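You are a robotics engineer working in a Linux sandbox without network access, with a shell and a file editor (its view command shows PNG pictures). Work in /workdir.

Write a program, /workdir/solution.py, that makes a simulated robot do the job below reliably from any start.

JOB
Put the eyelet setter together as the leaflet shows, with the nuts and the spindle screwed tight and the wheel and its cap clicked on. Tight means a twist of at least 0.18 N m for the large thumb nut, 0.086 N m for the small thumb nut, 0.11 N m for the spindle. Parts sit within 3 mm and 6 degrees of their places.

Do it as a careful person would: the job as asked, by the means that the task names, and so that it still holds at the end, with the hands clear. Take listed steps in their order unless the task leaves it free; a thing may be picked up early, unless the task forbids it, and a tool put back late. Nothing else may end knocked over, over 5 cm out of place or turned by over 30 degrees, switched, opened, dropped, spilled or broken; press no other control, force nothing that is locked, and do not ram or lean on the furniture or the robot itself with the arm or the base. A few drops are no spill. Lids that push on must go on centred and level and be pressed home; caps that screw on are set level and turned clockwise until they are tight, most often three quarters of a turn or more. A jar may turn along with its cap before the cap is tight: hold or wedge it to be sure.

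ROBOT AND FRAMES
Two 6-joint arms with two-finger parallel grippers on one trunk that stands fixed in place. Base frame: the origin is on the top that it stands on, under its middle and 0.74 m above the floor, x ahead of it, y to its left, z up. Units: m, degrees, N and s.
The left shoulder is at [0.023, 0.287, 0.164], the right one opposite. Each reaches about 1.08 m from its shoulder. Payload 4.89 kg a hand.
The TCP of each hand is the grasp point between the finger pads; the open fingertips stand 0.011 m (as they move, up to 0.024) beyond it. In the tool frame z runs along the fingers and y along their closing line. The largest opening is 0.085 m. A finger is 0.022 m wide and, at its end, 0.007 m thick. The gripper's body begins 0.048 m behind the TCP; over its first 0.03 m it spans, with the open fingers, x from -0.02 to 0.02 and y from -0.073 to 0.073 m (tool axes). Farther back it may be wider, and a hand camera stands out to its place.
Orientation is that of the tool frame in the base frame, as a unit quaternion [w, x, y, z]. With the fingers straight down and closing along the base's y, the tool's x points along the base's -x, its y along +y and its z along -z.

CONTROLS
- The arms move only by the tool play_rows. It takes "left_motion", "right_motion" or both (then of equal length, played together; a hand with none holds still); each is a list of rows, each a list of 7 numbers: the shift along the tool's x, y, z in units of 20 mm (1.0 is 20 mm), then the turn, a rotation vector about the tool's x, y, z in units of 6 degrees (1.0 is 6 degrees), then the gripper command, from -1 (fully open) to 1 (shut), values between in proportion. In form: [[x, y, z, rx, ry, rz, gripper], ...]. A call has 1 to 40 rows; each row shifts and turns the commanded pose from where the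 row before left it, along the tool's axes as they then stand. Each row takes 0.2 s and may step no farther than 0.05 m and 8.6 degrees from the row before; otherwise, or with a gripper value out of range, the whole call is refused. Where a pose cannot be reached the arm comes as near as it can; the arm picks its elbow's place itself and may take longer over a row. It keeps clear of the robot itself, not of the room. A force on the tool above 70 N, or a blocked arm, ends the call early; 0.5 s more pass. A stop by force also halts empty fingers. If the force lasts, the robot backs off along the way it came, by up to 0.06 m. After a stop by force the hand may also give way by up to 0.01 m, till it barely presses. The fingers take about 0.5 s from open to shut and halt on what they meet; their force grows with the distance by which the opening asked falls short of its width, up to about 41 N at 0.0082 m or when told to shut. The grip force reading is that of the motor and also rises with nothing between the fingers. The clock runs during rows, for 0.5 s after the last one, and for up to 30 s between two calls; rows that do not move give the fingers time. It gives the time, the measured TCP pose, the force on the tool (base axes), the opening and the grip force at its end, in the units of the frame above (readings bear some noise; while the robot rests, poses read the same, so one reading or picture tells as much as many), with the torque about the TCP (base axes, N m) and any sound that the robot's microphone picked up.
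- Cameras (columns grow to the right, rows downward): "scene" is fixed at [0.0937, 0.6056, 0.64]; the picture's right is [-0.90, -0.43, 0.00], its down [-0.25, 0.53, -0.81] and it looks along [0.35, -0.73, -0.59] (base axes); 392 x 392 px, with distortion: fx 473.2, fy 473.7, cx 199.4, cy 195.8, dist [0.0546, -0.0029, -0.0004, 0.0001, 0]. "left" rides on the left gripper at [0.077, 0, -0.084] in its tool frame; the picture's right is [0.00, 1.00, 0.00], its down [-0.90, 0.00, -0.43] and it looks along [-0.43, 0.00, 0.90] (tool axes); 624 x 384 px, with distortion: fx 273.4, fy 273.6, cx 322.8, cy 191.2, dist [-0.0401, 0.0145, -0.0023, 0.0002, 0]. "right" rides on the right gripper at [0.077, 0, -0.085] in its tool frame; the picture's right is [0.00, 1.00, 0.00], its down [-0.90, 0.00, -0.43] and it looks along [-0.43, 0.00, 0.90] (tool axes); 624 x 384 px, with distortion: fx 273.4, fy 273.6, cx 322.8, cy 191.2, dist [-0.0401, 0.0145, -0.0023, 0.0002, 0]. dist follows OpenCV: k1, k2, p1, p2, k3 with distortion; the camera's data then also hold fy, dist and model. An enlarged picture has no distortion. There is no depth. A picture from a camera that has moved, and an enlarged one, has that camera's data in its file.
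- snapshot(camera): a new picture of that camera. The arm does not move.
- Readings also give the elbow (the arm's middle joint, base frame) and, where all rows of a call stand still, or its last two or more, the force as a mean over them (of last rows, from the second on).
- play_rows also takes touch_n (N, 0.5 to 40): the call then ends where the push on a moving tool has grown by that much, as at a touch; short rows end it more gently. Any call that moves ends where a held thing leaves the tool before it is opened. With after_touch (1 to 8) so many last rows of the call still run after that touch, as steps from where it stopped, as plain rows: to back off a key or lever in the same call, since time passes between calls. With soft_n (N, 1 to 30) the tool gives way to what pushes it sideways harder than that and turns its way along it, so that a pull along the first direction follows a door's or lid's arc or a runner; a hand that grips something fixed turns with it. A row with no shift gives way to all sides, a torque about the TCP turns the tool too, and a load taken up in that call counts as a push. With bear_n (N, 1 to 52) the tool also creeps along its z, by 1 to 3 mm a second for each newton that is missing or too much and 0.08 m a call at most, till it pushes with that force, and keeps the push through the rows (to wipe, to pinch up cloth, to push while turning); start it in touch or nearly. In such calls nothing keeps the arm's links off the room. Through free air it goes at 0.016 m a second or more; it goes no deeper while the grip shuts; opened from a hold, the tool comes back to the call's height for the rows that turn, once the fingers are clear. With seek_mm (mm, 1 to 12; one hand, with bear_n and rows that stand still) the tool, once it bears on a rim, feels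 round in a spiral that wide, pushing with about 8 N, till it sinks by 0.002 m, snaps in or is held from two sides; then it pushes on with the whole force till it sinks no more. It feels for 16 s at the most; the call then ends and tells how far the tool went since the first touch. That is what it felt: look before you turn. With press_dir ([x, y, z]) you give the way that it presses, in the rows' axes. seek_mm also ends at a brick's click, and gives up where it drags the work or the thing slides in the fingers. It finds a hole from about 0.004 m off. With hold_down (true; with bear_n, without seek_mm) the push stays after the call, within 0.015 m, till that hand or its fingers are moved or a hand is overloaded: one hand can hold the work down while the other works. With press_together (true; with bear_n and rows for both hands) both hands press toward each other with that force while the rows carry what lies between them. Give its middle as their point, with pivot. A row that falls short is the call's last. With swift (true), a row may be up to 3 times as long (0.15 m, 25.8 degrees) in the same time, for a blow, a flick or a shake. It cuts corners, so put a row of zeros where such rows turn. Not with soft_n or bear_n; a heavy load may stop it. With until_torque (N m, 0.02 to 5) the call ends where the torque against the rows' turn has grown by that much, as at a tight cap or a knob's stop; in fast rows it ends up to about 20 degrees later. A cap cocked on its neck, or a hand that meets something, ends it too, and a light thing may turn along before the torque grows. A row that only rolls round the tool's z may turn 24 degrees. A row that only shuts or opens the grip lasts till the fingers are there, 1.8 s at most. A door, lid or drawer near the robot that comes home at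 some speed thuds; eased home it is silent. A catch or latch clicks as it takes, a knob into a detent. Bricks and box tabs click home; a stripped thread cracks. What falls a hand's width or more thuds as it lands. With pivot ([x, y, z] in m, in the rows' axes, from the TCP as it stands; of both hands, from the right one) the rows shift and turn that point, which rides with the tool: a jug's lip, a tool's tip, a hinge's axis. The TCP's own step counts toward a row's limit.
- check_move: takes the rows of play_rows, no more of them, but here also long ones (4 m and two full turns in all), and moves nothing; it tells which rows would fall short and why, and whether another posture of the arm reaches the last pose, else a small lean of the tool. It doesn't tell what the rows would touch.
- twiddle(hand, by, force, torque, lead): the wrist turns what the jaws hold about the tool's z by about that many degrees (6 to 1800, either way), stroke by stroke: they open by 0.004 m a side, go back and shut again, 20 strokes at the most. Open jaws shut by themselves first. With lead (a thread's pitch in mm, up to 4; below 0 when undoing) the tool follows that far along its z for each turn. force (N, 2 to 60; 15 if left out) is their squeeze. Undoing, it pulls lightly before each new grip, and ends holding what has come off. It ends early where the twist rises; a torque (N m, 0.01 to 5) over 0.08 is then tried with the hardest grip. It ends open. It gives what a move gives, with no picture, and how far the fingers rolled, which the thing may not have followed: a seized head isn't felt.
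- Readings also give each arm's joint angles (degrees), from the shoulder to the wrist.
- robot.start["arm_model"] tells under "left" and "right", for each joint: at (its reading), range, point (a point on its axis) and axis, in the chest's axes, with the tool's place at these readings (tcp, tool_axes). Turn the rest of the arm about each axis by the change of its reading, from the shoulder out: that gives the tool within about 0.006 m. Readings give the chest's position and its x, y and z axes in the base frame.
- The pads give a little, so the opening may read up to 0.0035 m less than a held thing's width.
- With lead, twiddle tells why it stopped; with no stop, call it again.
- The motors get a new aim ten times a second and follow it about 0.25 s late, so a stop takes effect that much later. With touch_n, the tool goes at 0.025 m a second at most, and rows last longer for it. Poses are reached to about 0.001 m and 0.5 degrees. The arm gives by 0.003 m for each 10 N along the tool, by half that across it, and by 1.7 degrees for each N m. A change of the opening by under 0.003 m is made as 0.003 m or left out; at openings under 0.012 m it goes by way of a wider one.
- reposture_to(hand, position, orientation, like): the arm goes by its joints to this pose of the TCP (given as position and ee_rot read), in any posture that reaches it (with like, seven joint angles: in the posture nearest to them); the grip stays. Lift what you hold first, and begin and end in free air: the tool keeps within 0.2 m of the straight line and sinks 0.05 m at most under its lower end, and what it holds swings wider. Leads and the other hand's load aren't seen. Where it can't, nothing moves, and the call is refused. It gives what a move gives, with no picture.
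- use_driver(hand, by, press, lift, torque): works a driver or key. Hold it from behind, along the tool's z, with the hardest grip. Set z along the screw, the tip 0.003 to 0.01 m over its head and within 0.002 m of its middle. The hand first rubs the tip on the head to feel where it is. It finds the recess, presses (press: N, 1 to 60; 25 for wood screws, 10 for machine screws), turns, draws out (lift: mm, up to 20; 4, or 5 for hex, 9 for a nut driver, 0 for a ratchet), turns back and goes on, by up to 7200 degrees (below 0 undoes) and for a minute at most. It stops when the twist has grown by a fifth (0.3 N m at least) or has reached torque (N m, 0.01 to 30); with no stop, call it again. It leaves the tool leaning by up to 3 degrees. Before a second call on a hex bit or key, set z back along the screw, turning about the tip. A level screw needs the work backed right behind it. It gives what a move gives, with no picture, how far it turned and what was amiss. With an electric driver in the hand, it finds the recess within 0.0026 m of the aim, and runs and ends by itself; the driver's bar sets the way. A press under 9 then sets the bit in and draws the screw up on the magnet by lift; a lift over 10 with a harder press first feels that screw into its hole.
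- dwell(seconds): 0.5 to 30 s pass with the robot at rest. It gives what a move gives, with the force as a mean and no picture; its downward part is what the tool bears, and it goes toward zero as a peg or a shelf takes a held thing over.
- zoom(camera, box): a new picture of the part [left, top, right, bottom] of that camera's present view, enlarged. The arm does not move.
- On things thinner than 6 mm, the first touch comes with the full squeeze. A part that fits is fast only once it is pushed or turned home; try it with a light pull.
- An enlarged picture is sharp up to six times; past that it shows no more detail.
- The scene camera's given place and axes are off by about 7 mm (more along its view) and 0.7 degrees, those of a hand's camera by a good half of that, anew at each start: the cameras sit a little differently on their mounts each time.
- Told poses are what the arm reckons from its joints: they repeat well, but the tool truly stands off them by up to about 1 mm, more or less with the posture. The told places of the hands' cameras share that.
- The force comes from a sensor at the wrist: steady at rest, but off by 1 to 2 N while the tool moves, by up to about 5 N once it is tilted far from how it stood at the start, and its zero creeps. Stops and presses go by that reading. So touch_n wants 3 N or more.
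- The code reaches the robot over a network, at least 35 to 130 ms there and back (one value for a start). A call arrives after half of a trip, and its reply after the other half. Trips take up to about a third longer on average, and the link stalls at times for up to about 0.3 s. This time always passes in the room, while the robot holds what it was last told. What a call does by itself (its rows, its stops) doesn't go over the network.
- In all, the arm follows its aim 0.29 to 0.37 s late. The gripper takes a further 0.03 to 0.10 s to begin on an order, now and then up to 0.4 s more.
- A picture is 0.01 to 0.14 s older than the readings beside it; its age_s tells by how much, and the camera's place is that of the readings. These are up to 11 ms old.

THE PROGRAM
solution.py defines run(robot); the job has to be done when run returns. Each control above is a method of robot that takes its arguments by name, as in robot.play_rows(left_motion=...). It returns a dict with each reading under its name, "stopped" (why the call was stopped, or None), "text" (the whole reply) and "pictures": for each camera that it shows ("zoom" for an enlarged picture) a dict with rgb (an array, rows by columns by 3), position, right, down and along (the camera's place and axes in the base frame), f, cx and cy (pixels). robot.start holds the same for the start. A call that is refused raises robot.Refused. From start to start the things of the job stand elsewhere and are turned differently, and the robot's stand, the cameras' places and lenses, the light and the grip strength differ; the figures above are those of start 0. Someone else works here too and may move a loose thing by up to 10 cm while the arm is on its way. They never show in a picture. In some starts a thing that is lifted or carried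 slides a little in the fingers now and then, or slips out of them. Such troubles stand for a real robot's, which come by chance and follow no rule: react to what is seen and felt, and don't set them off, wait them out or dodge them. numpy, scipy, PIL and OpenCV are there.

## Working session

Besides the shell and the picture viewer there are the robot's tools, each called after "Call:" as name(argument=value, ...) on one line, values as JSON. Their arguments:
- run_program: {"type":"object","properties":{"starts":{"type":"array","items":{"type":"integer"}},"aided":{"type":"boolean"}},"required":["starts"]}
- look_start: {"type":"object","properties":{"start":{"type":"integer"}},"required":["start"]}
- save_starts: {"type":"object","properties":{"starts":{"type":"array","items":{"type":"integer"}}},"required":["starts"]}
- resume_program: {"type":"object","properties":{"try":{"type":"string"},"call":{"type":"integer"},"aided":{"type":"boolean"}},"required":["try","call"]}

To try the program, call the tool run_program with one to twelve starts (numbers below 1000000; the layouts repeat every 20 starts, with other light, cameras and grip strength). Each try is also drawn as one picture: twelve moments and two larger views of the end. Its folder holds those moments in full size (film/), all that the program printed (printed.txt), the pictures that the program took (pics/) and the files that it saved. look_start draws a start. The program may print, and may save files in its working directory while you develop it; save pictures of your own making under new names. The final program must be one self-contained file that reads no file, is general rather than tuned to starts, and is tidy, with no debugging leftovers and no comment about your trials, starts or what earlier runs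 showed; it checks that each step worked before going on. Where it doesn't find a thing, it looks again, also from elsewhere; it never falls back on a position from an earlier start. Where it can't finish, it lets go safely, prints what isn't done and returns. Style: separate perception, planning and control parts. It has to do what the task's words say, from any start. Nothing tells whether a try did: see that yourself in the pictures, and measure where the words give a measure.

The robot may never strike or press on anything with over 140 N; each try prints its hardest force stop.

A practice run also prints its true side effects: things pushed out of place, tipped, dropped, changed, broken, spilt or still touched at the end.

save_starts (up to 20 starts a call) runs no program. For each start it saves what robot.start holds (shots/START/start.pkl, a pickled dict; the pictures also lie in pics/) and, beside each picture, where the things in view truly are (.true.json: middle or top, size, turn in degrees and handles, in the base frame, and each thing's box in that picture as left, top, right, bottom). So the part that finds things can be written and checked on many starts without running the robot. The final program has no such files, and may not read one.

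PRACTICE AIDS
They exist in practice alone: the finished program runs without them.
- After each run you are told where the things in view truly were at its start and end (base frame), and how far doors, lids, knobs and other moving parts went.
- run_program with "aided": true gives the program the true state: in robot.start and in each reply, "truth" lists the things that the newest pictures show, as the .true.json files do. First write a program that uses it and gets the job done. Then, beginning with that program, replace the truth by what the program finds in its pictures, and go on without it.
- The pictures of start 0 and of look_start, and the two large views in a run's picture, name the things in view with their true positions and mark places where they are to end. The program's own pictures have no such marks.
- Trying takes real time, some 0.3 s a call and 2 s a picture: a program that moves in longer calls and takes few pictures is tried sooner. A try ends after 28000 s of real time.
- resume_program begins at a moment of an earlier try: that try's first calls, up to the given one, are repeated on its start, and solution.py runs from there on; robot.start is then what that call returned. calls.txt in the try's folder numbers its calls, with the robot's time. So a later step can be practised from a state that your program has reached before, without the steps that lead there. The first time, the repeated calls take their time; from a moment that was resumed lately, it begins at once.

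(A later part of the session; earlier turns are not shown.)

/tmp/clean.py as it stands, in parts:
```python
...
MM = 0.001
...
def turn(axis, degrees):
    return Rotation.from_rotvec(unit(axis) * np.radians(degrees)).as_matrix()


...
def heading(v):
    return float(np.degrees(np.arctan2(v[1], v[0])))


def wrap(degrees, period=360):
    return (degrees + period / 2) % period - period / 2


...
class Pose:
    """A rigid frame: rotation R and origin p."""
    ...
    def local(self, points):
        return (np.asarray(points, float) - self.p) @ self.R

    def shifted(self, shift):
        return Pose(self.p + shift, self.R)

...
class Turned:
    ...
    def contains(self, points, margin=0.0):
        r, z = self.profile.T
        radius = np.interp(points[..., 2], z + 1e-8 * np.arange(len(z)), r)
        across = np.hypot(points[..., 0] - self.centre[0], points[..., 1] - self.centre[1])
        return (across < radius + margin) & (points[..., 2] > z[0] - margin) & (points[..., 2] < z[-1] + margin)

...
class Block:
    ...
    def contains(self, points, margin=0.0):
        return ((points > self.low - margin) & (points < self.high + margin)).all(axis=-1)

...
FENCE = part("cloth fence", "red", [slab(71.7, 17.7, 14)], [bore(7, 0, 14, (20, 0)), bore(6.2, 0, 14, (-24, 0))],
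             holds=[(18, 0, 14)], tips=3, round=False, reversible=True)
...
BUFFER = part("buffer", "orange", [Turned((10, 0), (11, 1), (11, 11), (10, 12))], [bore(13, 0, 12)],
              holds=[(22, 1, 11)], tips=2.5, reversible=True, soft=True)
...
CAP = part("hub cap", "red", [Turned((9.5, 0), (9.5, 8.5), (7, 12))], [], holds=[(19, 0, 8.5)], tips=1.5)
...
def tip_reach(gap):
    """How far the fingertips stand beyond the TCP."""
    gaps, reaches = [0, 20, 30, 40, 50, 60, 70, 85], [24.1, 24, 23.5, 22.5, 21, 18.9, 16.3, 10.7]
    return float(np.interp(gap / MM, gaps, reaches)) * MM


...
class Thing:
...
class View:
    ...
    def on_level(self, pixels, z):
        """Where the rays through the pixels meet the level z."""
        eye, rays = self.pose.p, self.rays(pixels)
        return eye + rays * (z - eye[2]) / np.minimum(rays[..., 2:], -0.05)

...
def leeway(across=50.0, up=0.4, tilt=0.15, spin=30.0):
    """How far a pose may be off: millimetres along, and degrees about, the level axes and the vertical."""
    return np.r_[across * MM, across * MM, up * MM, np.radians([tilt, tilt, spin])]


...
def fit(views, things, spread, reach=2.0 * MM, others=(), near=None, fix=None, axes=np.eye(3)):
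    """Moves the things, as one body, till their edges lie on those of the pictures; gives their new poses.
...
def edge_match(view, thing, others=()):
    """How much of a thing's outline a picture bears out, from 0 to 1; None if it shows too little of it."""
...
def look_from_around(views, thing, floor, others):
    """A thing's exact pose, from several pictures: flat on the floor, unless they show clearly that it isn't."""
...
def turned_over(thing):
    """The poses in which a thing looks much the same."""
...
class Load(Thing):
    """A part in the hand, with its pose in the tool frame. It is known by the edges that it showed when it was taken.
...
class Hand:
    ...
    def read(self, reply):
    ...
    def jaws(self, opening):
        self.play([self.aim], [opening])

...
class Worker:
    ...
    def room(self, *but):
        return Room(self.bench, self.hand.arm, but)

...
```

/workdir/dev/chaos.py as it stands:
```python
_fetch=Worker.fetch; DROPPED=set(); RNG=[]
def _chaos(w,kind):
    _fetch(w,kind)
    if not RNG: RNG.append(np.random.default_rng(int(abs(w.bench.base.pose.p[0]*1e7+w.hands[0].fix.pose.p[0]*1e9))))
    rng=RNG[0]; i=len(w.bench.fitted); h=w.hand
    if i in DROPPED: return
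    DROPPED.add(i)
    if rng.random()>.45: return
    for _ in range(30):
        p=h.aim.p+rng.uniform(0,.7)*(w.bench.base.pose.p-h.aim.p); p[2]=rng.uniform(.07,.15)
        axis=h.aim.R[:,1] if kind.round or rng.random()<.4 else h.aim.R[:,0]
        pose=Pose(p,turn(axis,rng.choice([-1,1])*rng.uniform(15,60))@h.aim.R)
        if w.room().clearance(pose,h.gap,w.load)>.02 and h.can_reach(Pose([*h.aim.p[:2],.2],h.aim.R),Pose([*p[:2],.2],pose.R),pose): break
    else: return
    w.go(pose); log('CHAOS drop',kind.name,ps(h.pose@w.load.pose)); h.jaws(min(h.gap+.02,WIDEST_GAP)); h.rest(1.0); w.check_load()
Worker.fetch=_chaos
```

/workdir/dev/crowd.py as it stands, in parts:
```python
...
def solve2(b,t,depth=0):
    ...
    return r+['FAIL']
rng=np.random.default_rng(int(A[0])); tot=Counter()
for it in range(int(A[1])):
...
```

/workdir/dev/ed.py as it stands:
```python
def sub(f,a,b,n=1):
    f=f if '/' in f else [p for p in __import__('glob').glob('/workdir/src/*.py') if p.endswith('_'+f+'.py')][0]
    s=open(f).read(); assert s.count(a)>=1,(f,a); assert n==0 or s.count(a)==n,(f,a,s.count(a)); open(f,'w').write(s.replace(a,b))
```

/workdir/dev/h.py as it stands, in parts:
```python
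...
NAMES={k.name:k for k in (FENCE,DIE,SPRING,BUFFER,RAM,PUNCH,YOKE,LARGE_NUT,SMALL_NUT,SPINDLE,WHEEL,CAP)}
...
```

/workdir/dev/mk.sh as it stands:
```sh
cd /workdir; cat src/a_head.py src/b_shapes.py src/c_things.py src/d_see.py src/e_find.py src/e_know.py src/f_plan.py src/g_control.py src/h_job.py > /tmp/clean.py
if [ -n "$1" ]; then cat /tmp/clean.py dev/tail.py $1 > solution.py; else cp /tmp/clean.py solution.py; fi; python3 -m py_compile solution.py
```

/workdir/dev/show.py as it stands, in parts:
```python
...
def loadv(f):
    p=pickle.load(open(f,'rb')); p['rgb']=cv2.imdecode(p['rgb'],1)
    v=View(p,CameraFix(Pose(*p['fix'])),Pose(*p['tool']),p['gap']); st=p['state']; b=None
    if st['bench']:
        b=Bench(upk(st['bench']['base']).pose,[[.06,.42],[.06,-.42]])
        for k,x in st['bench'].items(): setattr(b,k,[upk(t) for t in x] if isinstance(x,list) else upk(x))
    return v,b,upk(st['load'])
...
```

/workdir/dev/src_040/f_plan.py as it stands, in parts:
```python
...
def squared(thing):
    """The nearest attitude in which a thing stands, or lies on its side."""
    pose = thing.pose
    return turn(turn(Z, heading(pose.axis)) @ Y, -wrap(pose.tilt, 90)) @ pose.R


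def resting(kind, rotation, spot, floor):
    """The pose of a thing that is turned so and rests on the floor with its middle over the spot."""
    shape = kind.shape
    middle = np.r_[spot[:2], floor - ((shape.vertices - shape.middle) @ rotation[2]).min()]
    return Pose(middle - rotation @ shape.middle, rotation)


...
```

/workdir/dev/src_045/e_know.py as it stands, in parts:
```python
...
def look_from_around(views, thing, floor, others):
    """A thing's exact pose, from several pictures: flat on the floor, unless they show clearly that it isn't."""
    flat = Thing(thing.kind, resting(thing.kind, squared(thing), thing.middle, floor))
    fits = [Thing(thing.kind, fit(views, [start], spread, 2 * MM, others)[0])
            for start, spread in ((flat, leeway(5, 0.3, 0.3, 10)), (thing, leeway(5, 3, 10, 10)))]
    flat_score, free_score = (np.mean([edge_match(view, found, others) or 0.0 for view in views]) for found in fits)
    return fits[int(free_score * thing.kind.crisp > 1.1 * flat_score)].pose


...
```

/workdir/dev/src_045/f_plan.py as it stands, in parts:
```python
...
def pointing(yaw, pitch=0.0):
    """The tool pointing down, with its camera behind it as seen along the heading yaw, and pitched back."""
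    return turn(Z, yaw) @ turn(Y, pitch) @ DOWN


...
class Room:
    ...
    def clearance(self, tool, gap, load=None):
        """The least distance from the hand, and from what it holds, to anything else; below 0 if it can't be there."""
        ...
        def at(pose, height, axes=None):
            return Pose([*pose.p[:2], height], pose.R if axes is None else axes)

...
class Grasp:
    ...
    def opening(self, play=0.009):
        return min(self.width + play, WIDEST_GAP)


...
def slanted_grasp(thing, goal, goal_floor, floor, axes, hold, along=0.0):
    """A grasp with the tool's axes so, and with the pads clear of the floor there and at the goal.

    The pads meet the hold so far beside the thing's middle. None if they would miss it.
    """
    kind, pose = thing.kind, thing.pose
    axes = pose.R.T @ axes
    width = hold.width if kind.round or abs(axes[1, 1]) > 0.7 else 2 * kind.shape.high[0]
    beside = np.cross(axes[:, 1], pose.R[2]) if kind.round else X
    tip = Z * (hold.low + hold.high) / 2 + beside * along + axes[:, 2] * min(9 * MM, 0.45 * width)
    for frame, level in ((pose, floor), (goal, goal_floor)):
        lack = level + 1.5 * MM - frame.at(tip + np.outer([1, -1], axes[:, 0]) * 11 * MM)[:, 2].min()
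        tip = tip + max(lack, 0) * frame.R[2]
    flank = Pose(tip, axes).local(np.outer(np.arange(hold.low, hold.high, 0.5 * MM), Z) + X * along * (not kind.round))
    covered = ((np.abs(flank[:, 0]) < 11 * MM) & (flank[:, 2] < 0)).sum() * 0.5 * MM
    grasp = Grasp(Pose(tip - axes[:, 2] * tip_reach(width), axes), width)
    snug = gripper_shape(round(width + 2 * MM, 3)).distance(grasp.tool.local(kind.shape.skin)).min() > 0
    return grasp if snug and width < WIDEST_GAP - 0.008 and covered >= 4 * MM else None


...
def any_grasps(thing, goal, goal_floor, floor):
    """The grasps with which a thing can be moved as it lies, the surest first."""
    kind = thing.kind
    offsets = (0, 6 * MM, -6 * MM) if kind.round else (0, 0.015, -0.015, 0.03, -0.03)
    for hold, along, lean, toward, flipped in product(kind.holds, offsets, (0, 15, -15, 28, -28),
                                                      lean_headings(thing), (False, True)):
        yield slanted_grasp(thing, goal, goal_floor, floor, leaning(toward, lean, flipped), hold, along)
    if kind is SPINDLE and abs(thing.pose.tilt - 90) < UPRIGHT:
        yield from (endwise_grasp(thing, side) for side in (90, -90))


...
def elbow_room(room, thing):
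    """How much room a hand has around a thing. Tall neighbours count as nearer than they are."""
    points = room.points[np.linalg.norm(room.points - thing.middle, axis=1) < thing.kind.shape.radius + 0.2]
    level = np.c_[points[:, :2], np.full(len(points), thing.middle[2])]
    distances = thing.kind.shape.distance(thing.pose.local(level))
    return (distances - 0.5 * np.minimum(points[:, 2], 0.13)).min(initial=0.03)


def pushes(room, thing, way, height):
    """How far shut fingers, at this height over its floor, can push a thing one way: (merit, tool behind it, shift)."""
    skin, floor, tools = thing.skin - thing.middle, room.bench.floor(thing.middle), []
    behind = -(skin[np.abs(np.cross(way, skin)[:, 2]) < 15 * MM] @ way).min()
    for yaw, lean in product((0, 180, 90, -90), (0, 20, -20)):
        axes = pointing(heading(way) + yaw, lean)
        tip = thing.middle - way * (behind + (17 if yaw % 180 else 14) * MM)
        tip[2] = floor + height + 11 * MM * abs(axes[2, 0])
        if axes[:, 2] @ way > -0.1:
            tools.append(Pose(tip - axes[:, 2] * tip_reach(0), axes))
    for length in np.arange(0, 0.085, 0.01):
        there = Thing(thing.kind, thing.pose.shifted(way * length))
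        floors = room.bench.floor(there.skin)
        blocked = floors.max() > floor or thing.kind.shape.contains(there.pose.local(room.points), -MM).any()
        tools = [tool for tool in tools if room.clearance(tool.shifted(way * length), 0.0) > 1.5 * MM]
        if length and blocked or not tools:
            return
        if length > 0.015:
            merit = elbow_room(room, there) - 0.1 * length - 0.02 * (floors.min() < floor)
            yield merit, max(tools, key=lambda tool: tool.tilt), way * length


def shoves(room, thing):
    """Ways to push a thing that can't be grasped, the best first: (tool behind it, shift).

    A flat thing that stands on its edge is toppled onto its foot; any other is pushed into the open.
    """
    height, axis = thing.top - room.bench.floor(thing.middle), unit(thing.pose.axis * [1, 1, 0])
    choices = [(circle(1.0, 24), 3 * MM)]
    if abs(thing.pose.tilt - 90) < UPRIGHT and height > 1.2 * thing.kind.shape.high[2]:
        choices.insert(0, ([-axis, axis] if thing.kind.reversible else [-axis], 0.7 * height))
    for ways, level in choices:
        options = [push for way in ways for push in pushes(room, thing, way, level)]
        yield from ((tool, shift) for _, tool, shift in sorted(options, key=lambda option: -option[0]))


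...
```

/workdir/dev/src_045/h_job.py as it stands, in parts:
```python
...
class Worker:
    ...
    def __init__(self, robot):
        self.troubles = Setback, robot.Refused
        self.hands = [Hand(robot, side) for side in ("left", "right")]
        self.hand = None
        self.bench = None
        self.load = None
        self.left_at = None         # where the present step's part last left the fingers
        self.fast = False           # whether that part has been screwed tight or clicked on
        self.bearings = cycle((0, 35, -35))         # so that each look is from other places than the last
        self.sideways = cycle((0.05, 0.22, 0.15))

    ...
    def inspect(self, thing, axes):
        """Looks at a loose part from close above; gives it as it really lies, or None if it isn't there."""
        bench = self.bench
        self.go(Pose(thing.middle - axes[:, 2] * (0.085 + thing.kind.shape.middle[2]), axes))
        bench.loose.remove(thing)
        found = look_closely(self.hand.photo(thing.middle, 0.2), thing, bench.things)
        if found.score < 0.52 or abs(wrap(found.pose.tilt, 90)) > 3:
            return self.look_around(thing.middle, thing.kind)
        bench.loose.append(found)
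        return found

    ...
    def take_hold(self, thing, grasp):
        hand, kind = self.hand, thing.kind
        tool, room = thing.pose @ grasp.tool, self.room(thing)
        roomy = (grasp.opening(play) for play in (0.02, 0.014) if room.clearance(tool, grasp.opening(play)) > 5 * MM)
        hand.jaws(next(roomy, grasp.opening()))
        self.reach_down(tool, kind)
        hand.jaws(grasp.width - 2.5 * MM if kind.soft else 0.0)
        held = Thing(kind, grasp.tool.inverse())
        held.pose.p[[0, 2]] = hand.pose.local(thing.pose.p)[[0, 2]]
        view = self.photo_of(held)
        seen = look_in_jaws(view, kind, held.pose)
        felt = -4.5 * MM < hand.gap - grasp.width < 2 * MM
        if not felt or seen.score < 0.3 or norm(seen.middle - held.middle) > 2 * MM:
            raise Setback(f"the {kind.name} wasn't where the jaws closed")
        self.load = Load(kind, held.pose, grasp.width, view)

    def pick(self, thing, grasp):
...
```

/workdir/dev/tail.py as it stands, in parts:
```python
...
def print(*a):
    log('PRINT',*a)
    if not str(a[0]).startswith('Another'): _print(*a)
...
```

```bash
cd /workdir && cat > /tmp/e.py <<'E'
exec(open('/workdir/dev/ed.py').read())
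s=open('/workdir/src/f_plan.py').read()
a=s.index('def pushes('); b=s.index('def shoves(')
s=s[:a]+'''def pushing_poses(thing, way, level):
    """Poses with the shut fingertips at this level behind a thing, the straightest first."""
    skin, sideways = thing.skin - thing.middle, np.cross(Z, way)
    for aside, lean, yaw in product((0, 7 * MM, -7 * MM), (0, 20, -20), (0, 180, 90, -90)):
        axes = pointing(heading(way) + yaw, lean)
        behind = -(skin[np.abs(skin @ sideways - aside) < 15 * MM] @ way).min() + (17 if yaw % 180 else 14) * MM
        tip = np.r_[(thing.middle - way * behind + sideways * aside)[:2], level + 11 * MM * abs(axes[2, 0])]
        if axes[:, 2] @ way > -0.1:
            yield Pose(tip - axes[:, 2] * tip_reach(0), axes)


def pushes(room, thing, way, height):
    """How far shut fingers, at this height over its floor, can push a thing one way: (merit, tool behind it, shift)."""
    floor = room.bench.floor(thing.middle)
    tools = list(pushing_poses(thing, way, floor + height))
    for length in np.arange(0.02, 0.125, 0.01):
        there = Thing(thing.kind, thing.pose.shifted(way * length))
        floors = room.bench.floor(there.skin, -1.5 * MM)
        if floors.max() > floor or thing.kind.shape.contains(there.pose.local(room.points), -1.5 * MM).any():
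            return
        while tools and any(room.clearance(tools[0].shifted(way * s), 0.0) < 1.5 * MM for s in np.linspace(0, length, 7)):
            tools.pop(0)
        if not tools:
            return
        yield elbow_room(room, there) - 0.1 * length - 0.02 * (floors.min() < floor), tools[0], way * length


'''+s[b:]
open('/workdir/src/f_plan.py','w').write(s)
sub('plan','''        while tools and any(room.clearance(tools[0].shifted(way * s), 0.0) < 1.5 * MM for s in np.linspace(0, length, 7)):
''','''        shifts = np.outer(np.linspace(0, length, 7), way)
        while tools and any(room.clearance(tools[0].shifted(shift), 0.0) < 1.5 * MM for shift in shifts):
''')
sub('plan','''    beside = np.cross(axes[:, 1], pose.R[2]) if kind.round else X
    tip = Z * (hold.low + hold.high) / 2 + beside * along + axes[:, 2] * min(9 * MM, 0.45 * width)
''','''    beside = np.cross(axes[:, 1], pose.R[2]) * along
    tip = Z * (hold.low + hold.high) / 2 + beside + axes[:, 2] * min(9 * MM, 0.45 * width)
''')
sub('plan','''    flank = Pose(tip, axes).local(np.outer(np.arange(hold.low, hold.high, 0.5 * MM), Z) + X * along * (not kind.round))
''','''    flank = np.outer(np.arange(hold.low, hold.high, 0.5 * MM), Z) + X * beside * (not kind.round)
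    flank = Pose(tip, axes).local(flank)
''')
sub('plan','''    offsets = (0, 6 * MM, -6 * MM) if kind.round else (0, 0.015, -0.015, 0.03, -0.03)
''','''    offsets = np.array([0, 6, -6] if kind.round else [0, 6, -6, 15, -15, 30, -30]) * MM
''')
sub('know','''    flat = Thing(thing.kind, resting(thing.kind, squared(thing), thing.middle, floor))
    fits = [Thing(thing.kind, fit(views, [start], spread, 2 * MM, others)[0])
            for start, spread in ((flat, leeway(5, 0.3, 0.3, 10)), (thing, leeway(5, 3, 10, 10)))]
    flat_score, free_score = (np.mean([edge_match(view, found, others) or 0.0 for view in views]) for found in fits)
    return fits[int(free_score * thing.kind.crisp > 1.1 * flat_score)].pose
''','''    kind, flats, frees = thing.kind, [], []
    for pose in (thing.pose, *turned_over(thing)):
        flat = resting(kind, squared(Thing(kind, pose)), pose.at(kind.shape.middle), floor)
        for fits, start, spread in ((flats, flat, leeway(5, 0.3, 0.3, 10)), (frees, pose, leeway(5, 3, 10, 10))):
            found = Thing(kind, fit(views, [Thing(kind, start)], spread, 2 * MM, others)[0])
            found.score = np.mean([edge_match(view, found, others) or 0.0 for view in views])
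            fits.append(found)
    flat, free = (max(fits, key=lambda found: found.score) for fits in (flats, frees))
    return (free if free.score * kind.crisp > 1.1 * flat.score else flat).pose
''')
sub('job','''        self.fast = False           # whether''','''        self.missed = False         # whether the last grasp went wrong
        self.fast = False           # whether''')
sub('job','''        self.left_at = None         # where the present step's part last left the fingers
        self.missed = False         # whether the last grasp went wrong
''','''        self.missed = False         # whether the last grasp went wrong
        self.left_at = None         # where the present step's part last left the fingers
''')
sub('job','''        if found.score < 0.52 or abs(wrap(found.pose.tilt, 90)) > 3:
''','''        if self.missed or found.score < 0.52 or abs(wrap(found.pose.tilt, 90)) > 3:
            self.missed = False
''')
sub('job','''        hand.jaws(next(roomy, grasp.opening()))
''','''        hand.jaws(next(roomy, grasp.opening()))
        self.missed = True
''')
sub('job','''        self.load = Load(kind, held.pose, grasp.width, view)
''','''        self.load, self.missed = Load(kind, held.pose, grasp.width, view), False
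''')
E
python3 /tmp/e.py; awk 'length>120 {print FILENAME":"FNR}' src/*.py; export OMP_NUM_THREADS=1; cat > dev/stuck.py <<'E'
import sys; A=sys.argv[1:]; sys.argv=['x']
exec(open('/workdir/dev/show.py').read())
exec(open('/workdir/dev/crowd.py').read().split("rng=np.random")[0].split("\n",1)[1])
for run,n,name in zip(A[::3],A[1::3],A[2::3]):
    v,b,l=loadv(f'runs/{run}/v{int(n):04d}.pkl'); kind=next(k for k in NAMES.values() if k.name.endswith(name))
    f=sorted(glob.glob(f'runs/{run}/v*.pkl')); prev=loadv(f[f.index(f'runs/{run}/v{int(n):04d}.pkl')-1])[0]
    seen=prev.on_level(prev.size/2,.015)
    print(run,[ (t.kind.name,np.round(t.middle,3)) for t in b.loose if t.kind is kind])
E
cat > /tmp/c.py <<'E'
import sys; sys.argv=['x']
exec(open('/workdir/dev/show.py').read())
exec(open('/workdir/dev/crowd.py').read().split("rng=np.random")[0].split("\n",1)[1])
for run,n,kind,pose in (('045_start64',113,FENCE,Pose([.3164,-.0391,.009],turn(Z,-90))),('045_start64',97,FENCE,Pose([.3133,-.0144,.009],turn(Z,-93))),('045_start66',382,BUFFER,Pose([.3092,.0581,.0199],turn(Z,-34)@turn(Y,90)))):
    v,b,l=loadv(f'runs/{run}/v{n:04d}.pkl'); t=Thing(kind,pose); b.loose.append(t); t0=time.time()
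    print(run,solve2(b,t),round(time.time()-t0),np.round(t.middle,3))
V=[loadv(f) for f in sorted(glob.glob('runs/045_start67/v11[78]*.pkl'))[:3]]; b=V[-1][1]
t=Thing(CAP,Pose([.4331,.1308,.0334])); p=look_from_around([v for v,_,_ in V],t,b.floor(t.middle),b.things); print(p.p,p.tilt)
E
python3 /tmp/c.py; rm dev/stuck.py; ls runs/045_start6[467]/ck* | tail -n 40 | tr '\n' ' ' | sed 's/runs\/045_start//g'
```

```text
045_start64 ['shift72', 'pick'] 1 [0.259 0.079 0.016]
045_start64 ['shift72', 'pick'] 1 [0.259 0.079 0.016]
045_start66 ['shove110(4s)', 'right22', 'pick'] 7 [ 0.259 -0.129  0.015]
[0.43336038 0.13087054 0.04269412] 179.9404482987963
64/ck62.pkl 66/ck120.pkl 66/ck145.pkl 66/ck249.pkl 66/ck279.pkl 66/ck307.pkl 66/ck343.pkl 66/ck62.pkl 67/ck1104.pkl 67/ck1151.pkl 67/ck235.pkl 67/ck306.pkl 67/ck332.pkl 67/ck450.pkl 67/ck477.pkl 67/ck502.pkl 67/ck527.pkl 67/ck554.pkl 67/ck579.pkl 67/ck62.pkl 67/ck629.pkl 67/ck711.pkl 67/ck87.pkl 
```

```bash
cd /workdir; for s in 65 68 69 70 71; do echo "== $s"; grep "SETBACK\|shoved\|around None\|examine None" runs/045_start$s/log.txt | grep -v "slipped from" | cut -c1-90 | head -n 8; done; for s in 66 67; do echo "== $s"; grep "SETBACK\|shoved\|around None\|examine None" runs/045_start$s/log.txt | grep -v "slipped from\|can't be taken\|hub cap" | cut -c1-90 | head -n 6; done; rm -rf dev/src_045; cp -r src dev/src_046; sh dev/mk.sh dev/chaos.py
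```

```text
== 65
[156 174] SETBACK the small thumb nut wasn't where the jaws closed
== 68
[169 186] SETBACK the small thumb nut wasn't where the jaws closed
== 69
[73 76] SETBACK the cloth fence wasn't where the jaws closed
[583 736]  around None
== 70
[412 532] SETBACK the buffer wasn't where the jaws closed
== 71
[104 105] SETBACK the cloth fence wasn't where the jaws closed
[258 287] SETBACK the small thumb nut wasn't where the jaws closed
[272 305] SETBACK the small thumb nut wasn't where the jaws closed
== 66
== 67
[144 182]  shoved lower die [-69.28  40.     0.  ] l [ 57.  124.1  66.8] aim[-0.1  0.3  0.
[864 1243]  around None
[914 1287]  around None
[948 1317] SETBACK the spindle lies out of reach
[962 1332]  around None
```

Call:
run_program(starts=[64,66,67,72,73,74,75,76])

```text
start 64: the program ran to its end; ended at 1499 s after 1059 calls; force stops 0; side effects: none; picture: runs/046_start64/film.png
truly, at the start (base frame, m): lower die middle [0.48, 0.095, 0.037], turned -90.0 degrees; cloth fence middle [0.274, -0.006, 0.016], turned -93.0 degrees; buffer middle [0.434, -0.152, 0.015], turned 167.0 degrees; return spring middle [0.51, -0.024, 0.029], turned 136.0 degrees; ram plate middle [0.363, 0.226, 0.016], turned -96.0 degrees; top punch middle [0.512, -0.096, 0.028], turned -115.0 degrees; yoke middle [0.292, -0.3, 0.016], turned -159.0 degrees; spindle middle [0.486, 0.024, 0.022], turned 150.0 degrees; hand wheel middle [0.45, 0.249, 0.02], turned -93.0 degrees; hub cap middle [0.504, -0.139, 0.015], turned 99.0 degrees; leaflet middle [0.634, -0.04, 0.142], turned -90.0 degrees; blue project board middle [0.47, -0.04, 0.019], turned -90.0 degrees; setter base middle [0.38, -0.04, 0.071], turned -90.0 degrees
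truly, at the end (base frame, m): lower die middle [0.368, -0.04, 0.031], turned -105.0 degrees; cloth fence middle [0.416, -0.04, 0.038], turned -90.0 degrees; return spring middle [0.367, -0.088, 0.051], turned 102.0 degrees; buffer middle [0.368, -0.088, 0.091], turned -91.0 degrees; return spring middle [0.368, 0.008, 0.051], turned 149.0 degrees; ram plate middle [0.367, -0.041, 0.078], turned -90.0 degrees; top punch middle [0.367, -0.041, 0.078], turned -100.0 degrees; yoke middle [0.368, -0.04, 0.113], turned -90.0 degrees; large thumb nut middle [0.368, -0.088, 0.127], turned 123.0 degrees; large thumb nut middle [0.368, 0.008, 0.127], turned -152.0 degrees; small thumb nut middle [0.416, -0.06, 0.052], turned -7.0 degrees; spindle middle [0.368, -0.04, 0.126], turned -11.0 degrees; hand wheel middle [0.368, -0.04, 0.151], turned -127.0 degrees; hub cap middle [0.368, -0.04, 0.162], turned 84.0 degrees
The eyelet setter is put together.

start 66: the program ran to its end; ended at 1750 s after 1228 calls; force stops 0; side effects: none; picture: runs/046_start66/film.png
truly, at the start (base frame, m): lower die middle [0.48, 0.245, 0.037], turned -90.0 degrees; cloth fence middle [0.217, 0.078, 0.016], turned -85.0 degrees; return spring middle [0.465, 0.029, 0.029], turned -128.0 degrees; buffer middle [0.487, 0.395, 0.015], turned 72.0 degrees; return spring middle [0.404, -0.149, 0.029], turned 59.0 degrees; buffer middle [0.285, 0.04, 0.015], turned 143.0 degrees; ram plate middle [0.303, 0.376, 0.016], turned 63.0 degrees; top punch middle [0.415, -0.067, 0.028], turned -26.0 degrees; yoke middle [0.347, -0.176, 0.016], turned -88.0 degrees; large thumb nut middle [0.154, 0.211, 0.007], turned 5.0 degrees; large thumb nut middle [0.265, -0.025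, 0.016], turned 90.0 degrees; small thumb nut middle [0.319, 0.255, 0.016], turned -122.0 degrees; spindle middle [0.451, -0.033, 0.022], turned -40.0 degrees; hand wheel middle [0.561, 0.388, 0.02], turned -90.0 degrees; hub cap middle [0.503, -0.137, 0.015], turned -35.0 degrees; leaflet middle [0.634, 0.11, 0.142], turned -90.0 degrees
truly, at the end (base frame, m): lower die middle [0.369, 0.111, 0.031], turned -135.0 degrees; cloth fence middle [0.416, 0.111, 0.038], turned -90.0 degrees; return spring middle [0.368, 0.062, 0.051], turned -146.0 degrees; buffer middle [0.368, 0.063, 0.091], turned 26.0 degrees; return spring middle [0.368, 0.158, 0.051], turned 86.0 degrees; buffer middle [0.368, 0.159, 0.091], turned 144.0 degrees; ram plate middle [0.368, 0.111, 0.078], turned -90.0 degrees; yoke middle [0.368, 0.111, 0.113], turned -90.0 degrees; large thumb nut middle [0.368, 0.063, 0.127], turned 124.0 degrees; large thumb nut middle [0.368, 0.159, 0.127], turned -115.0 degrees; small thumb nut middle [0.416, 0.09, 0.052], turned -37.0 degrees; spindle middle [0.368, 0.111, 0.126], turned -8.0 degrees; hand wheel middle [0.368, 0.111, 0.151], turned -88.0 degrees; hub cap middle [0.368, 0.111, 0.162], turned 9.0 degrees
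The eyelet setter is put together.

start 67: the program ran to its end; ended at 1900 s after 1385 calls; force stops 0; side effects: press yoke was dropped, not set down; press nut was dropped, not set down; picture: runs/046_start67/film.png
truly, at the start (base frame, m): lower die middle [0.48, 0.195, 0.037], turned -90.0 degrees; cloth fence middle [0.222, 0.012, 0.016], turned -106.0 degrees; return spring middle [0.224, 0.316, 0.029], turned 3.0 degrees; buffer middle [0.292, 0.22, 0.015], turned 47.0 degrees; return spring middle [0.491, -0.001, 0.029], turned 104.0 degrees; buffer middle [0.29, 0.006, 0.015], turned 45.0 degrees; ram plate middle [0.411, 0.34, 0.016], turned 99.0 degrees; top punch middle [0.491, -0.193, 0.028], turned -148.0 degrees; yoke middle [0.3, -0.184, 0.016], turned -19.0 degrees; large thumb nut middle [0.162, 0.26, 0.007], turned -163.0 degrees; large thumb nut middle [0.265, -0.075, 0.016], turned 90.0 degrees; small thumb nut middle [0.31, 0.319, 0.016], turned 83.0 degrees; spindle middle [0.44, -0.229, 0.022], turned 67.0 degrees; hand wheel middle [0.508, 0.324, 0.02], turned 49.0 degrees; hub cap middle [0.42, -0.057, 0.015], turned -66.0 degrees; leaflet middle [0.634, 0.06, 0.142], turned -90.0 degrees
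truly, at the end (base frame, m): lower die middle [0.369, 0.06, 0.031], turned 39.0 degrees; cloth fence middle [0.416, 0.061, 0.038], turned -90.0 degrees; buffer middle [0.368, 0.013, 0.091], turned 21.0 degrees; return spring middle [0.368, 0.109, 0.051], turned 105.0 degrees; buffer middle [0.368, 0.109, 0.091], turned 30.0 degrees; ram plate middle [0.368, 0.061, 0.078], turned -90.0 degrees; yoke middle [0.368, 0.061, 0.113], turned 90.0 degrees; large thumb nut middle [0.368, 0.012, 0.127], turned -129.0 degrees; large thumb nut middle [0.368, 0.108, 0.127], turned 85.0 degrees; small thumb nut middle [0.416, 0.04, 0.052], turned 24.0 degrees; hand wheel middle [0.368, 0.061, 0.151], turned -174.0 degrees; hub cap middle [0.368, 0.061, 0.162], turned -87.0 degrees
The eyelet setter is put together.

start 72: the program ran to its end; ended at 1442 s after 1055 calls; force stops 0; side effects: none; picture: runs/046_start72/film.png
truly, at the start (base frame, m): lower die middle [0.43, 0.095, 0.037], turned -90.0 degrees; cloth fence middle [0.164, -0.062, 0.016], turned -10.0 degrees; return spring middle [0.348, 0.231, 0.029], turned 147.0 degrees; buffer middle [0.438, 0.039, 0.015], turned 174.0 degrees; return spring middle [0.373, -0.294, 0.029], turned -178.0 degrees; buffer middle [0.285, -0.175, 0.015], turned -90.0 degrees; ram plate middle [0.195, 0.233, 0.016], turned 19.0 degrees; top punch middle [0.252, -0.329, 0.028], turned 125.0 degrees; yoke middle [0.26, -0.255, 0.016], turned 3.0 degrees; large thumb nut middle [0.202, 0.012, 0.016], turned 68.0 degrees; large thumb nut middle [0.237, -0.132, 0.016], turned -88.0 degrees; small thumb nut middle [0.327, -0.151, 0.016], turned -92.0 degrees; spindle middle [0.369, -0.337, 0.022],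 turned -52.0 degrees; hand wheel middle [0.418, 0.192, 0.02], turned 169.0 degrees; hub cap middle [0.291, -0.33, 0.015], turned -159.0 degrees; leaflet middle [0.584, -0.04, 0.142], turned -90.0 degrees
truly, at the end (base frame, m): lower die middle [0.32, -0.04, 0.031], turned -116.0 degrees; cloth fence middle [0.368, -0.04, 0.038], turned -90.0 degrees; return spring middle [0.32, -0.089, 0.051], turned 121.0 degrees; buffer middle [0.319, -0.089, 0.091], turned 174.0 degrees; ram plate middle [0.319, -0.041, 0.078], turned -90.0 degrees; yoke middle [0.32, -0.041, 0.113], turned 90.0 degrees; large thumb nut middle [0.32, -0.089, 0.127], turned -167.0 degrees; large thumb nut middle [0.319, 0.007, 0.127], turned 78.0 degrees; small thumb nut middle [0.368, -0.061, 0.052], turned 88.0 degrees; hand wheel middle [0.32, -0.041, 0.151], turned -14.0 degrees; hub cap middle [0.32, -0.041, 0.162], turned -126.0 degrees
The eyelet setter is put together.

start 73: the program ran to its end; ended at 1569 s after 1102 calls; force stops 0; side effects: none; picture: runs/046_start73/film.png
truly, at the start (base frame, m): lower die middle [0.48, 0.195, 0.037], turned -90.0 degrees; cloth fence middle [0.261, 0.015, 0.016], turned -16.0 degrees; return spring middle [0.506, 0.146, 0.029], turned -30.0 degrees; buffer middle [0.284, 0.315, 0.015], turned -115.0 degrees; return spring middle [0.493, -0.196, 0.029], turned 114.0 degrees; buffer middle [0.335, -0.075, 0.015], turned -90.0 degrees; ram plate middle [0.336, 0.296, 0.016], turned -90.0 degrees; top punch middle [0.506, -0.027, 0.028], turned 35.0 degrees; yoke middle [0.329, -0.25, 0.016], turned -30.0 degrees; large thumb nut middle [0.118, 0.06, 0.007], turned 52.0 degrees; large thumb nut middle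 [0.275, -0.042, 0.016], turned 46.0 degrees; small thumb nut middle [0.486, 0.361, 0.016], turned -74.0 degrees; spindle middle [0.537, -0.217, 0.022], turned -178.0 degrees; hand wheel middle [0.459, 0.264, 0.02], turned -54.0 degrees; hub cap middle [0.294, 0.123, 0.015], turned -90.0 degrees; leaflet middle [0.634, 0.06, 0.142], turned -90.0 degrees
truly, at the end (base frame, m): lower die middle [0.368, 0.06, 0.031], turned -119.0 degrees; cloth fence middle [0.417, 0.06, 0.038], turned -90.0 degrees; return spring middle [0.369, 0.107, 0.051], turned -119.0 degrees; return spring middle [0.369, 0.011, 0.051], turned -167.0 degrees; ram plate middle [0.368, 0.059, 0.078], turned -90.0 degrees; yoke middle [0.369, 0.06, 0.113], turned 90.0 degrees; large thumb nut middle [0.368, 0.012, 0.127], turned -104.0 degrees; large thumb nut middle [0.368, 0.108, 0.127], turned -4.0 degrees; small thumb nut middle [0.416, 0.04, 0.052], turned -13.0 degrees; hand wheel middle [0.369, 0.06, 0.151], turned -69.0 degrees; hub cap middle [0.369, 0.06, 0.162], turned -74.0 degrees
The eyelet setter is put together.

start 74: the program ran to its end; ended at 1497 s after 941 calls; force stops 0; side effects: none; picture: runs/046_start74/film.png
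truly, at the start (base frame, m): lower die middle [0.48, 0.195, 0.037], turned -90.0 degrees; cloth fence middle [0.268, 0.083, 0.016], turned -24.0 degrees; return spring middle [0.351, 0.204, 0.029], turned 118.0 degrees; buffer middle [0.501, -0.03, 0.015], turned -166.0 degrees; return spring middle [0.478, -0.246, 0.029], turned 155.0 degrees; buffer middle [0.266, -0.005, 0.015], turned 126.0 degrees; ram plate middle [0.285, 0.315, 0.016], turned -91.0 degrees; top punch middle [0.463, -0.004, 0.028], turned 115.0 degrees; yoke middle [0.414, -0.126, 0.016], turned 107.0 degrees; large thumb nut middle [0.219, -0.046, 0.016], turned 60.0 degrees; large thumb nut middle [0.265, -0.075, 0.016], turned 90.0 degrees; small thumb nut middle [0.395, 0.376, 0.016], turned 143.0 degrees; spindle middle [0.423, -0.231, 0.022], turned -7.0 degrees; hand wheel middle [0.462, 0.339, 0.02], turned 66.0 degrees; hub cap middle [0.316, -0.205, 0.015], turned -78.0 degrees; leaflet middle [0.634, 0.06, 0.142], turned -90.0 degrees
truly, at the end (base frame, m): lower die middle [0.368, 0.059, 0.031], turned 32.0 degrees; cloth fence middle [0.416, 0.06, 0.038], turned -90.0 degrees; return spring middle [0.368, 0.109, 0.051], turned 103.0 degrees; buffer middle [0.448, 0.02, 0.015], turned -168.0 degrees; return spring middle [0.368, 0.013, 0.051], turned -26.0 degrees; buffer middle [0.369, 0.108, 0.091], turned 139.0 degrees; ram plate middle [0.368, 0.06, 0.078], turned -90.0 degrees; top punch middle [0.463, -0.004, 0.028], turned 115.0 degrees; yoke middle [0.414, -0.126, 0.016], turned 107.0 degrees; large thumb nut middle [0.265, -0.075, 0.016], turned 90.0 degrees; small thumb nut middle [0.416, 0.04, 0.052], turned -156.0 degrees; spindle middle [0.424, -0.22, 0.022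], turned 83.0 degrees; hand wheel middle [0.462, 0.339, 0.02], turned 66.0 degrees; hub cap middle [0.316, -0.205, 0.015], turned -78.0 degrees
Stopped, since the buffer can't be taken. Not fitted: buffer, top punch, yoke, large thumb nut, large thumb nut, spindle, hand wheel, hub cap.

start 75: the program ran to its end; ended at 2053 s after 1421 calls; force stops 0; side effects: none; picture: runs/046_start75/film.png
truly, at the start (base frame, m): lower die middle [0.43, 0.095, 0.037], turned -90.0 degrees; cloth fence middle [0.17, 0.002, 0.016], turned -173.0 degrees; return spring middle [0.503, 0.212, 0.029], turned -53.0 degrees; buffer middle [0.147, 0.204, 0.011], turned -93.0 degrees; return spring middle [0.337, -0.33, 0.029], turned 136.0 degrees; buffer middle [0.24, -0.129, 0.015], turned 60.0 degrees; ram plate middle [0.263, 0.157, 0.016], turned -14.0 degrees; top punch middle [0.242, -0.331, 0.028], turned -152.0 degrees; yoke middle [0.26, -0.255, 0.016], turned 3.0 degrees; large thumb nut middle [0.175, 0.08, 0.016], turned -26.0 degrees; large thumb nut middle [0.215, -0.175, 0.016], turned 90.0 degrees; small thumb nut middle [0.456, 0.271, 0.016], turned 31.0 degrees; spindle middle [0.39, -0.191, 0.022], turned -11.0 degrees; hand wheel middle [0.304, 0.239, 0.02], turned 170.0 degrees; hub cap middle [0.294, -0.181, 0.015], turned -86.0 degrees; leaflet middle [0.584, -0.04, 0.142], turned -90.0 degrees
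truly, at the end (base frame, m): lower die middle [0.317, -0.041, 0.031], turned -105.0 degrees; cloth fence middle [0.366, -0.04, 0.038], turned -90.0 degrees; return spring middle [0.317, 0.007, 0.051], turned -82.0 degrees; return spring middle [0.317, -0.089, 0.051], turned 20.0 degrees; ram plate middle [0.317, -0.041, 0.078], turned -90.0 degrees; yoke middle [0.317, -0.04, 0.113], turned 90.0 degrees; large thumb nut middle [0.318, -0.088, 0.127], turned -80.0 degrees; large thumb nut middle [0.318, 0.008, 0.127], turned -10.0 degrees; small thumb nut middle [0.366, -0.06, 0.052], turned -78.0 degrees; hand wheel middle [0.317, -0.04, 0.151], turned 144.0 degrees; hub cap middle [0.317, -0.04, 0.162], turned -61.0 degrees
The eyelet setter is put together.

start 76: the program ran to its end; ended at 578 s after 478 calls; force stops 0; side effects: none; picture: runs/046_start76/film.png
truly, at the start (base frame, m): lower die middle [0.48, 0.045, 0.037], turned -90.0 degrees; cloth fence middle [0.273, -0.055, 0.016], turned 74.0 degrees; return spring middle [0.462, -0.013, 0.029], turned -125.0 degrees; buffer middle [0.382, -0.223, 0.015], turned 161.0 degrees; return spring middle [0.472, -0.188, 0.029], turned -117.0 degrees; buffer middle [0.337, -0.201, 0.015], turned -93.0 degrees; ram plate middle [0.328, 0.074, 0.016], turned -67.0 degrees; top punch middle [0.506, -0.344, 0.028], turned -115.0 degrees; yoke middle [0.325, -0.382, 0.016], turned 137.0 degrees; large thumb nut middle [0.153, -0.204, 0.007], turned -88.0 degrees; large thumb nut middle [0.287, -0.194, 0.016], turned -91.0 degrees; small thumb nut middle [0.247, 0.189, 0.016], turned 2.0 degrees; spindle middle [0.468, -0.387, 0.022], turned -63.0 degrees; hand wheel middle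 [0.313, 0.194, 0.02], turned 13.0 degrees; hub cap middle [0.431, -0.333, 0.015], turned 34.0 degrees; leaflet middle [0.634, -0.09, 0.142], turned -90.0 degrees
truly, at the end (base frame, m): lower die middle [0.368, -0.089, 0.031], turned 162.0 degrees; cloth fence middle [0.416, -0.089, 0.038], turned -89.0 degrees; return spring middle [0.439, 0.151, 0.029], turned 45.0 degrees; buffer middle [0.382, -0.223, 0.015], turned 161.0 degrees; return spring middle [0.511, -0.135, 0.019], turned 54.0 degrees; buffer middle [0.337, -0.201, 0.015], turned -93.0 degrees; ram plate middle [0.328, 0.074, 0.016], turned -67.0 degrees; top punch middle [0.506, -0.344, 0.028], turned -115.0 degrees; yoke middle [0.325, -0.382, 0.016], turned 137.0 degrees; large thumb nut middle [0.153, -0.204, 0.007], turned -88.0 degrees; large thumb nut middle [0.287, -0.194, 0.016], turned -91.0 degrees; small thumb nut middle [0.416, -0.109, 0.052], turned -74.0 degrees; spindle middle [0.458, -0.392, 0.022], turned -152.0 degrees; hand wheel middle [0.313, 0.194, 0.02], turned 13.0 degrees; hub cap middle [0.431, -0.333, 0.015], turned 34.0 degrees; setter base middle [0.38, -0.09, 0.071], turned -90.0 degrees
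Stopped, since the arm has no way to where it should go. Not fitted: return spring, return spring, ram plate, buffer, buffer, top punch, yoke, large thumb nut, large thumb nut, spindle, hand wheel, hub cap.
```

```bash
cd /workdir && sh dev/mk.sh && wc -l solution.py && grep -c CHAOS solution.py; ls runs | tail -12
```

```text
2213 solution.py
0
045_start68
045_start69
045_start70
045_start71
046_start64
046_start66
046_start67
046_start72
046_start73
046_start74
046_start75
046_start76
```

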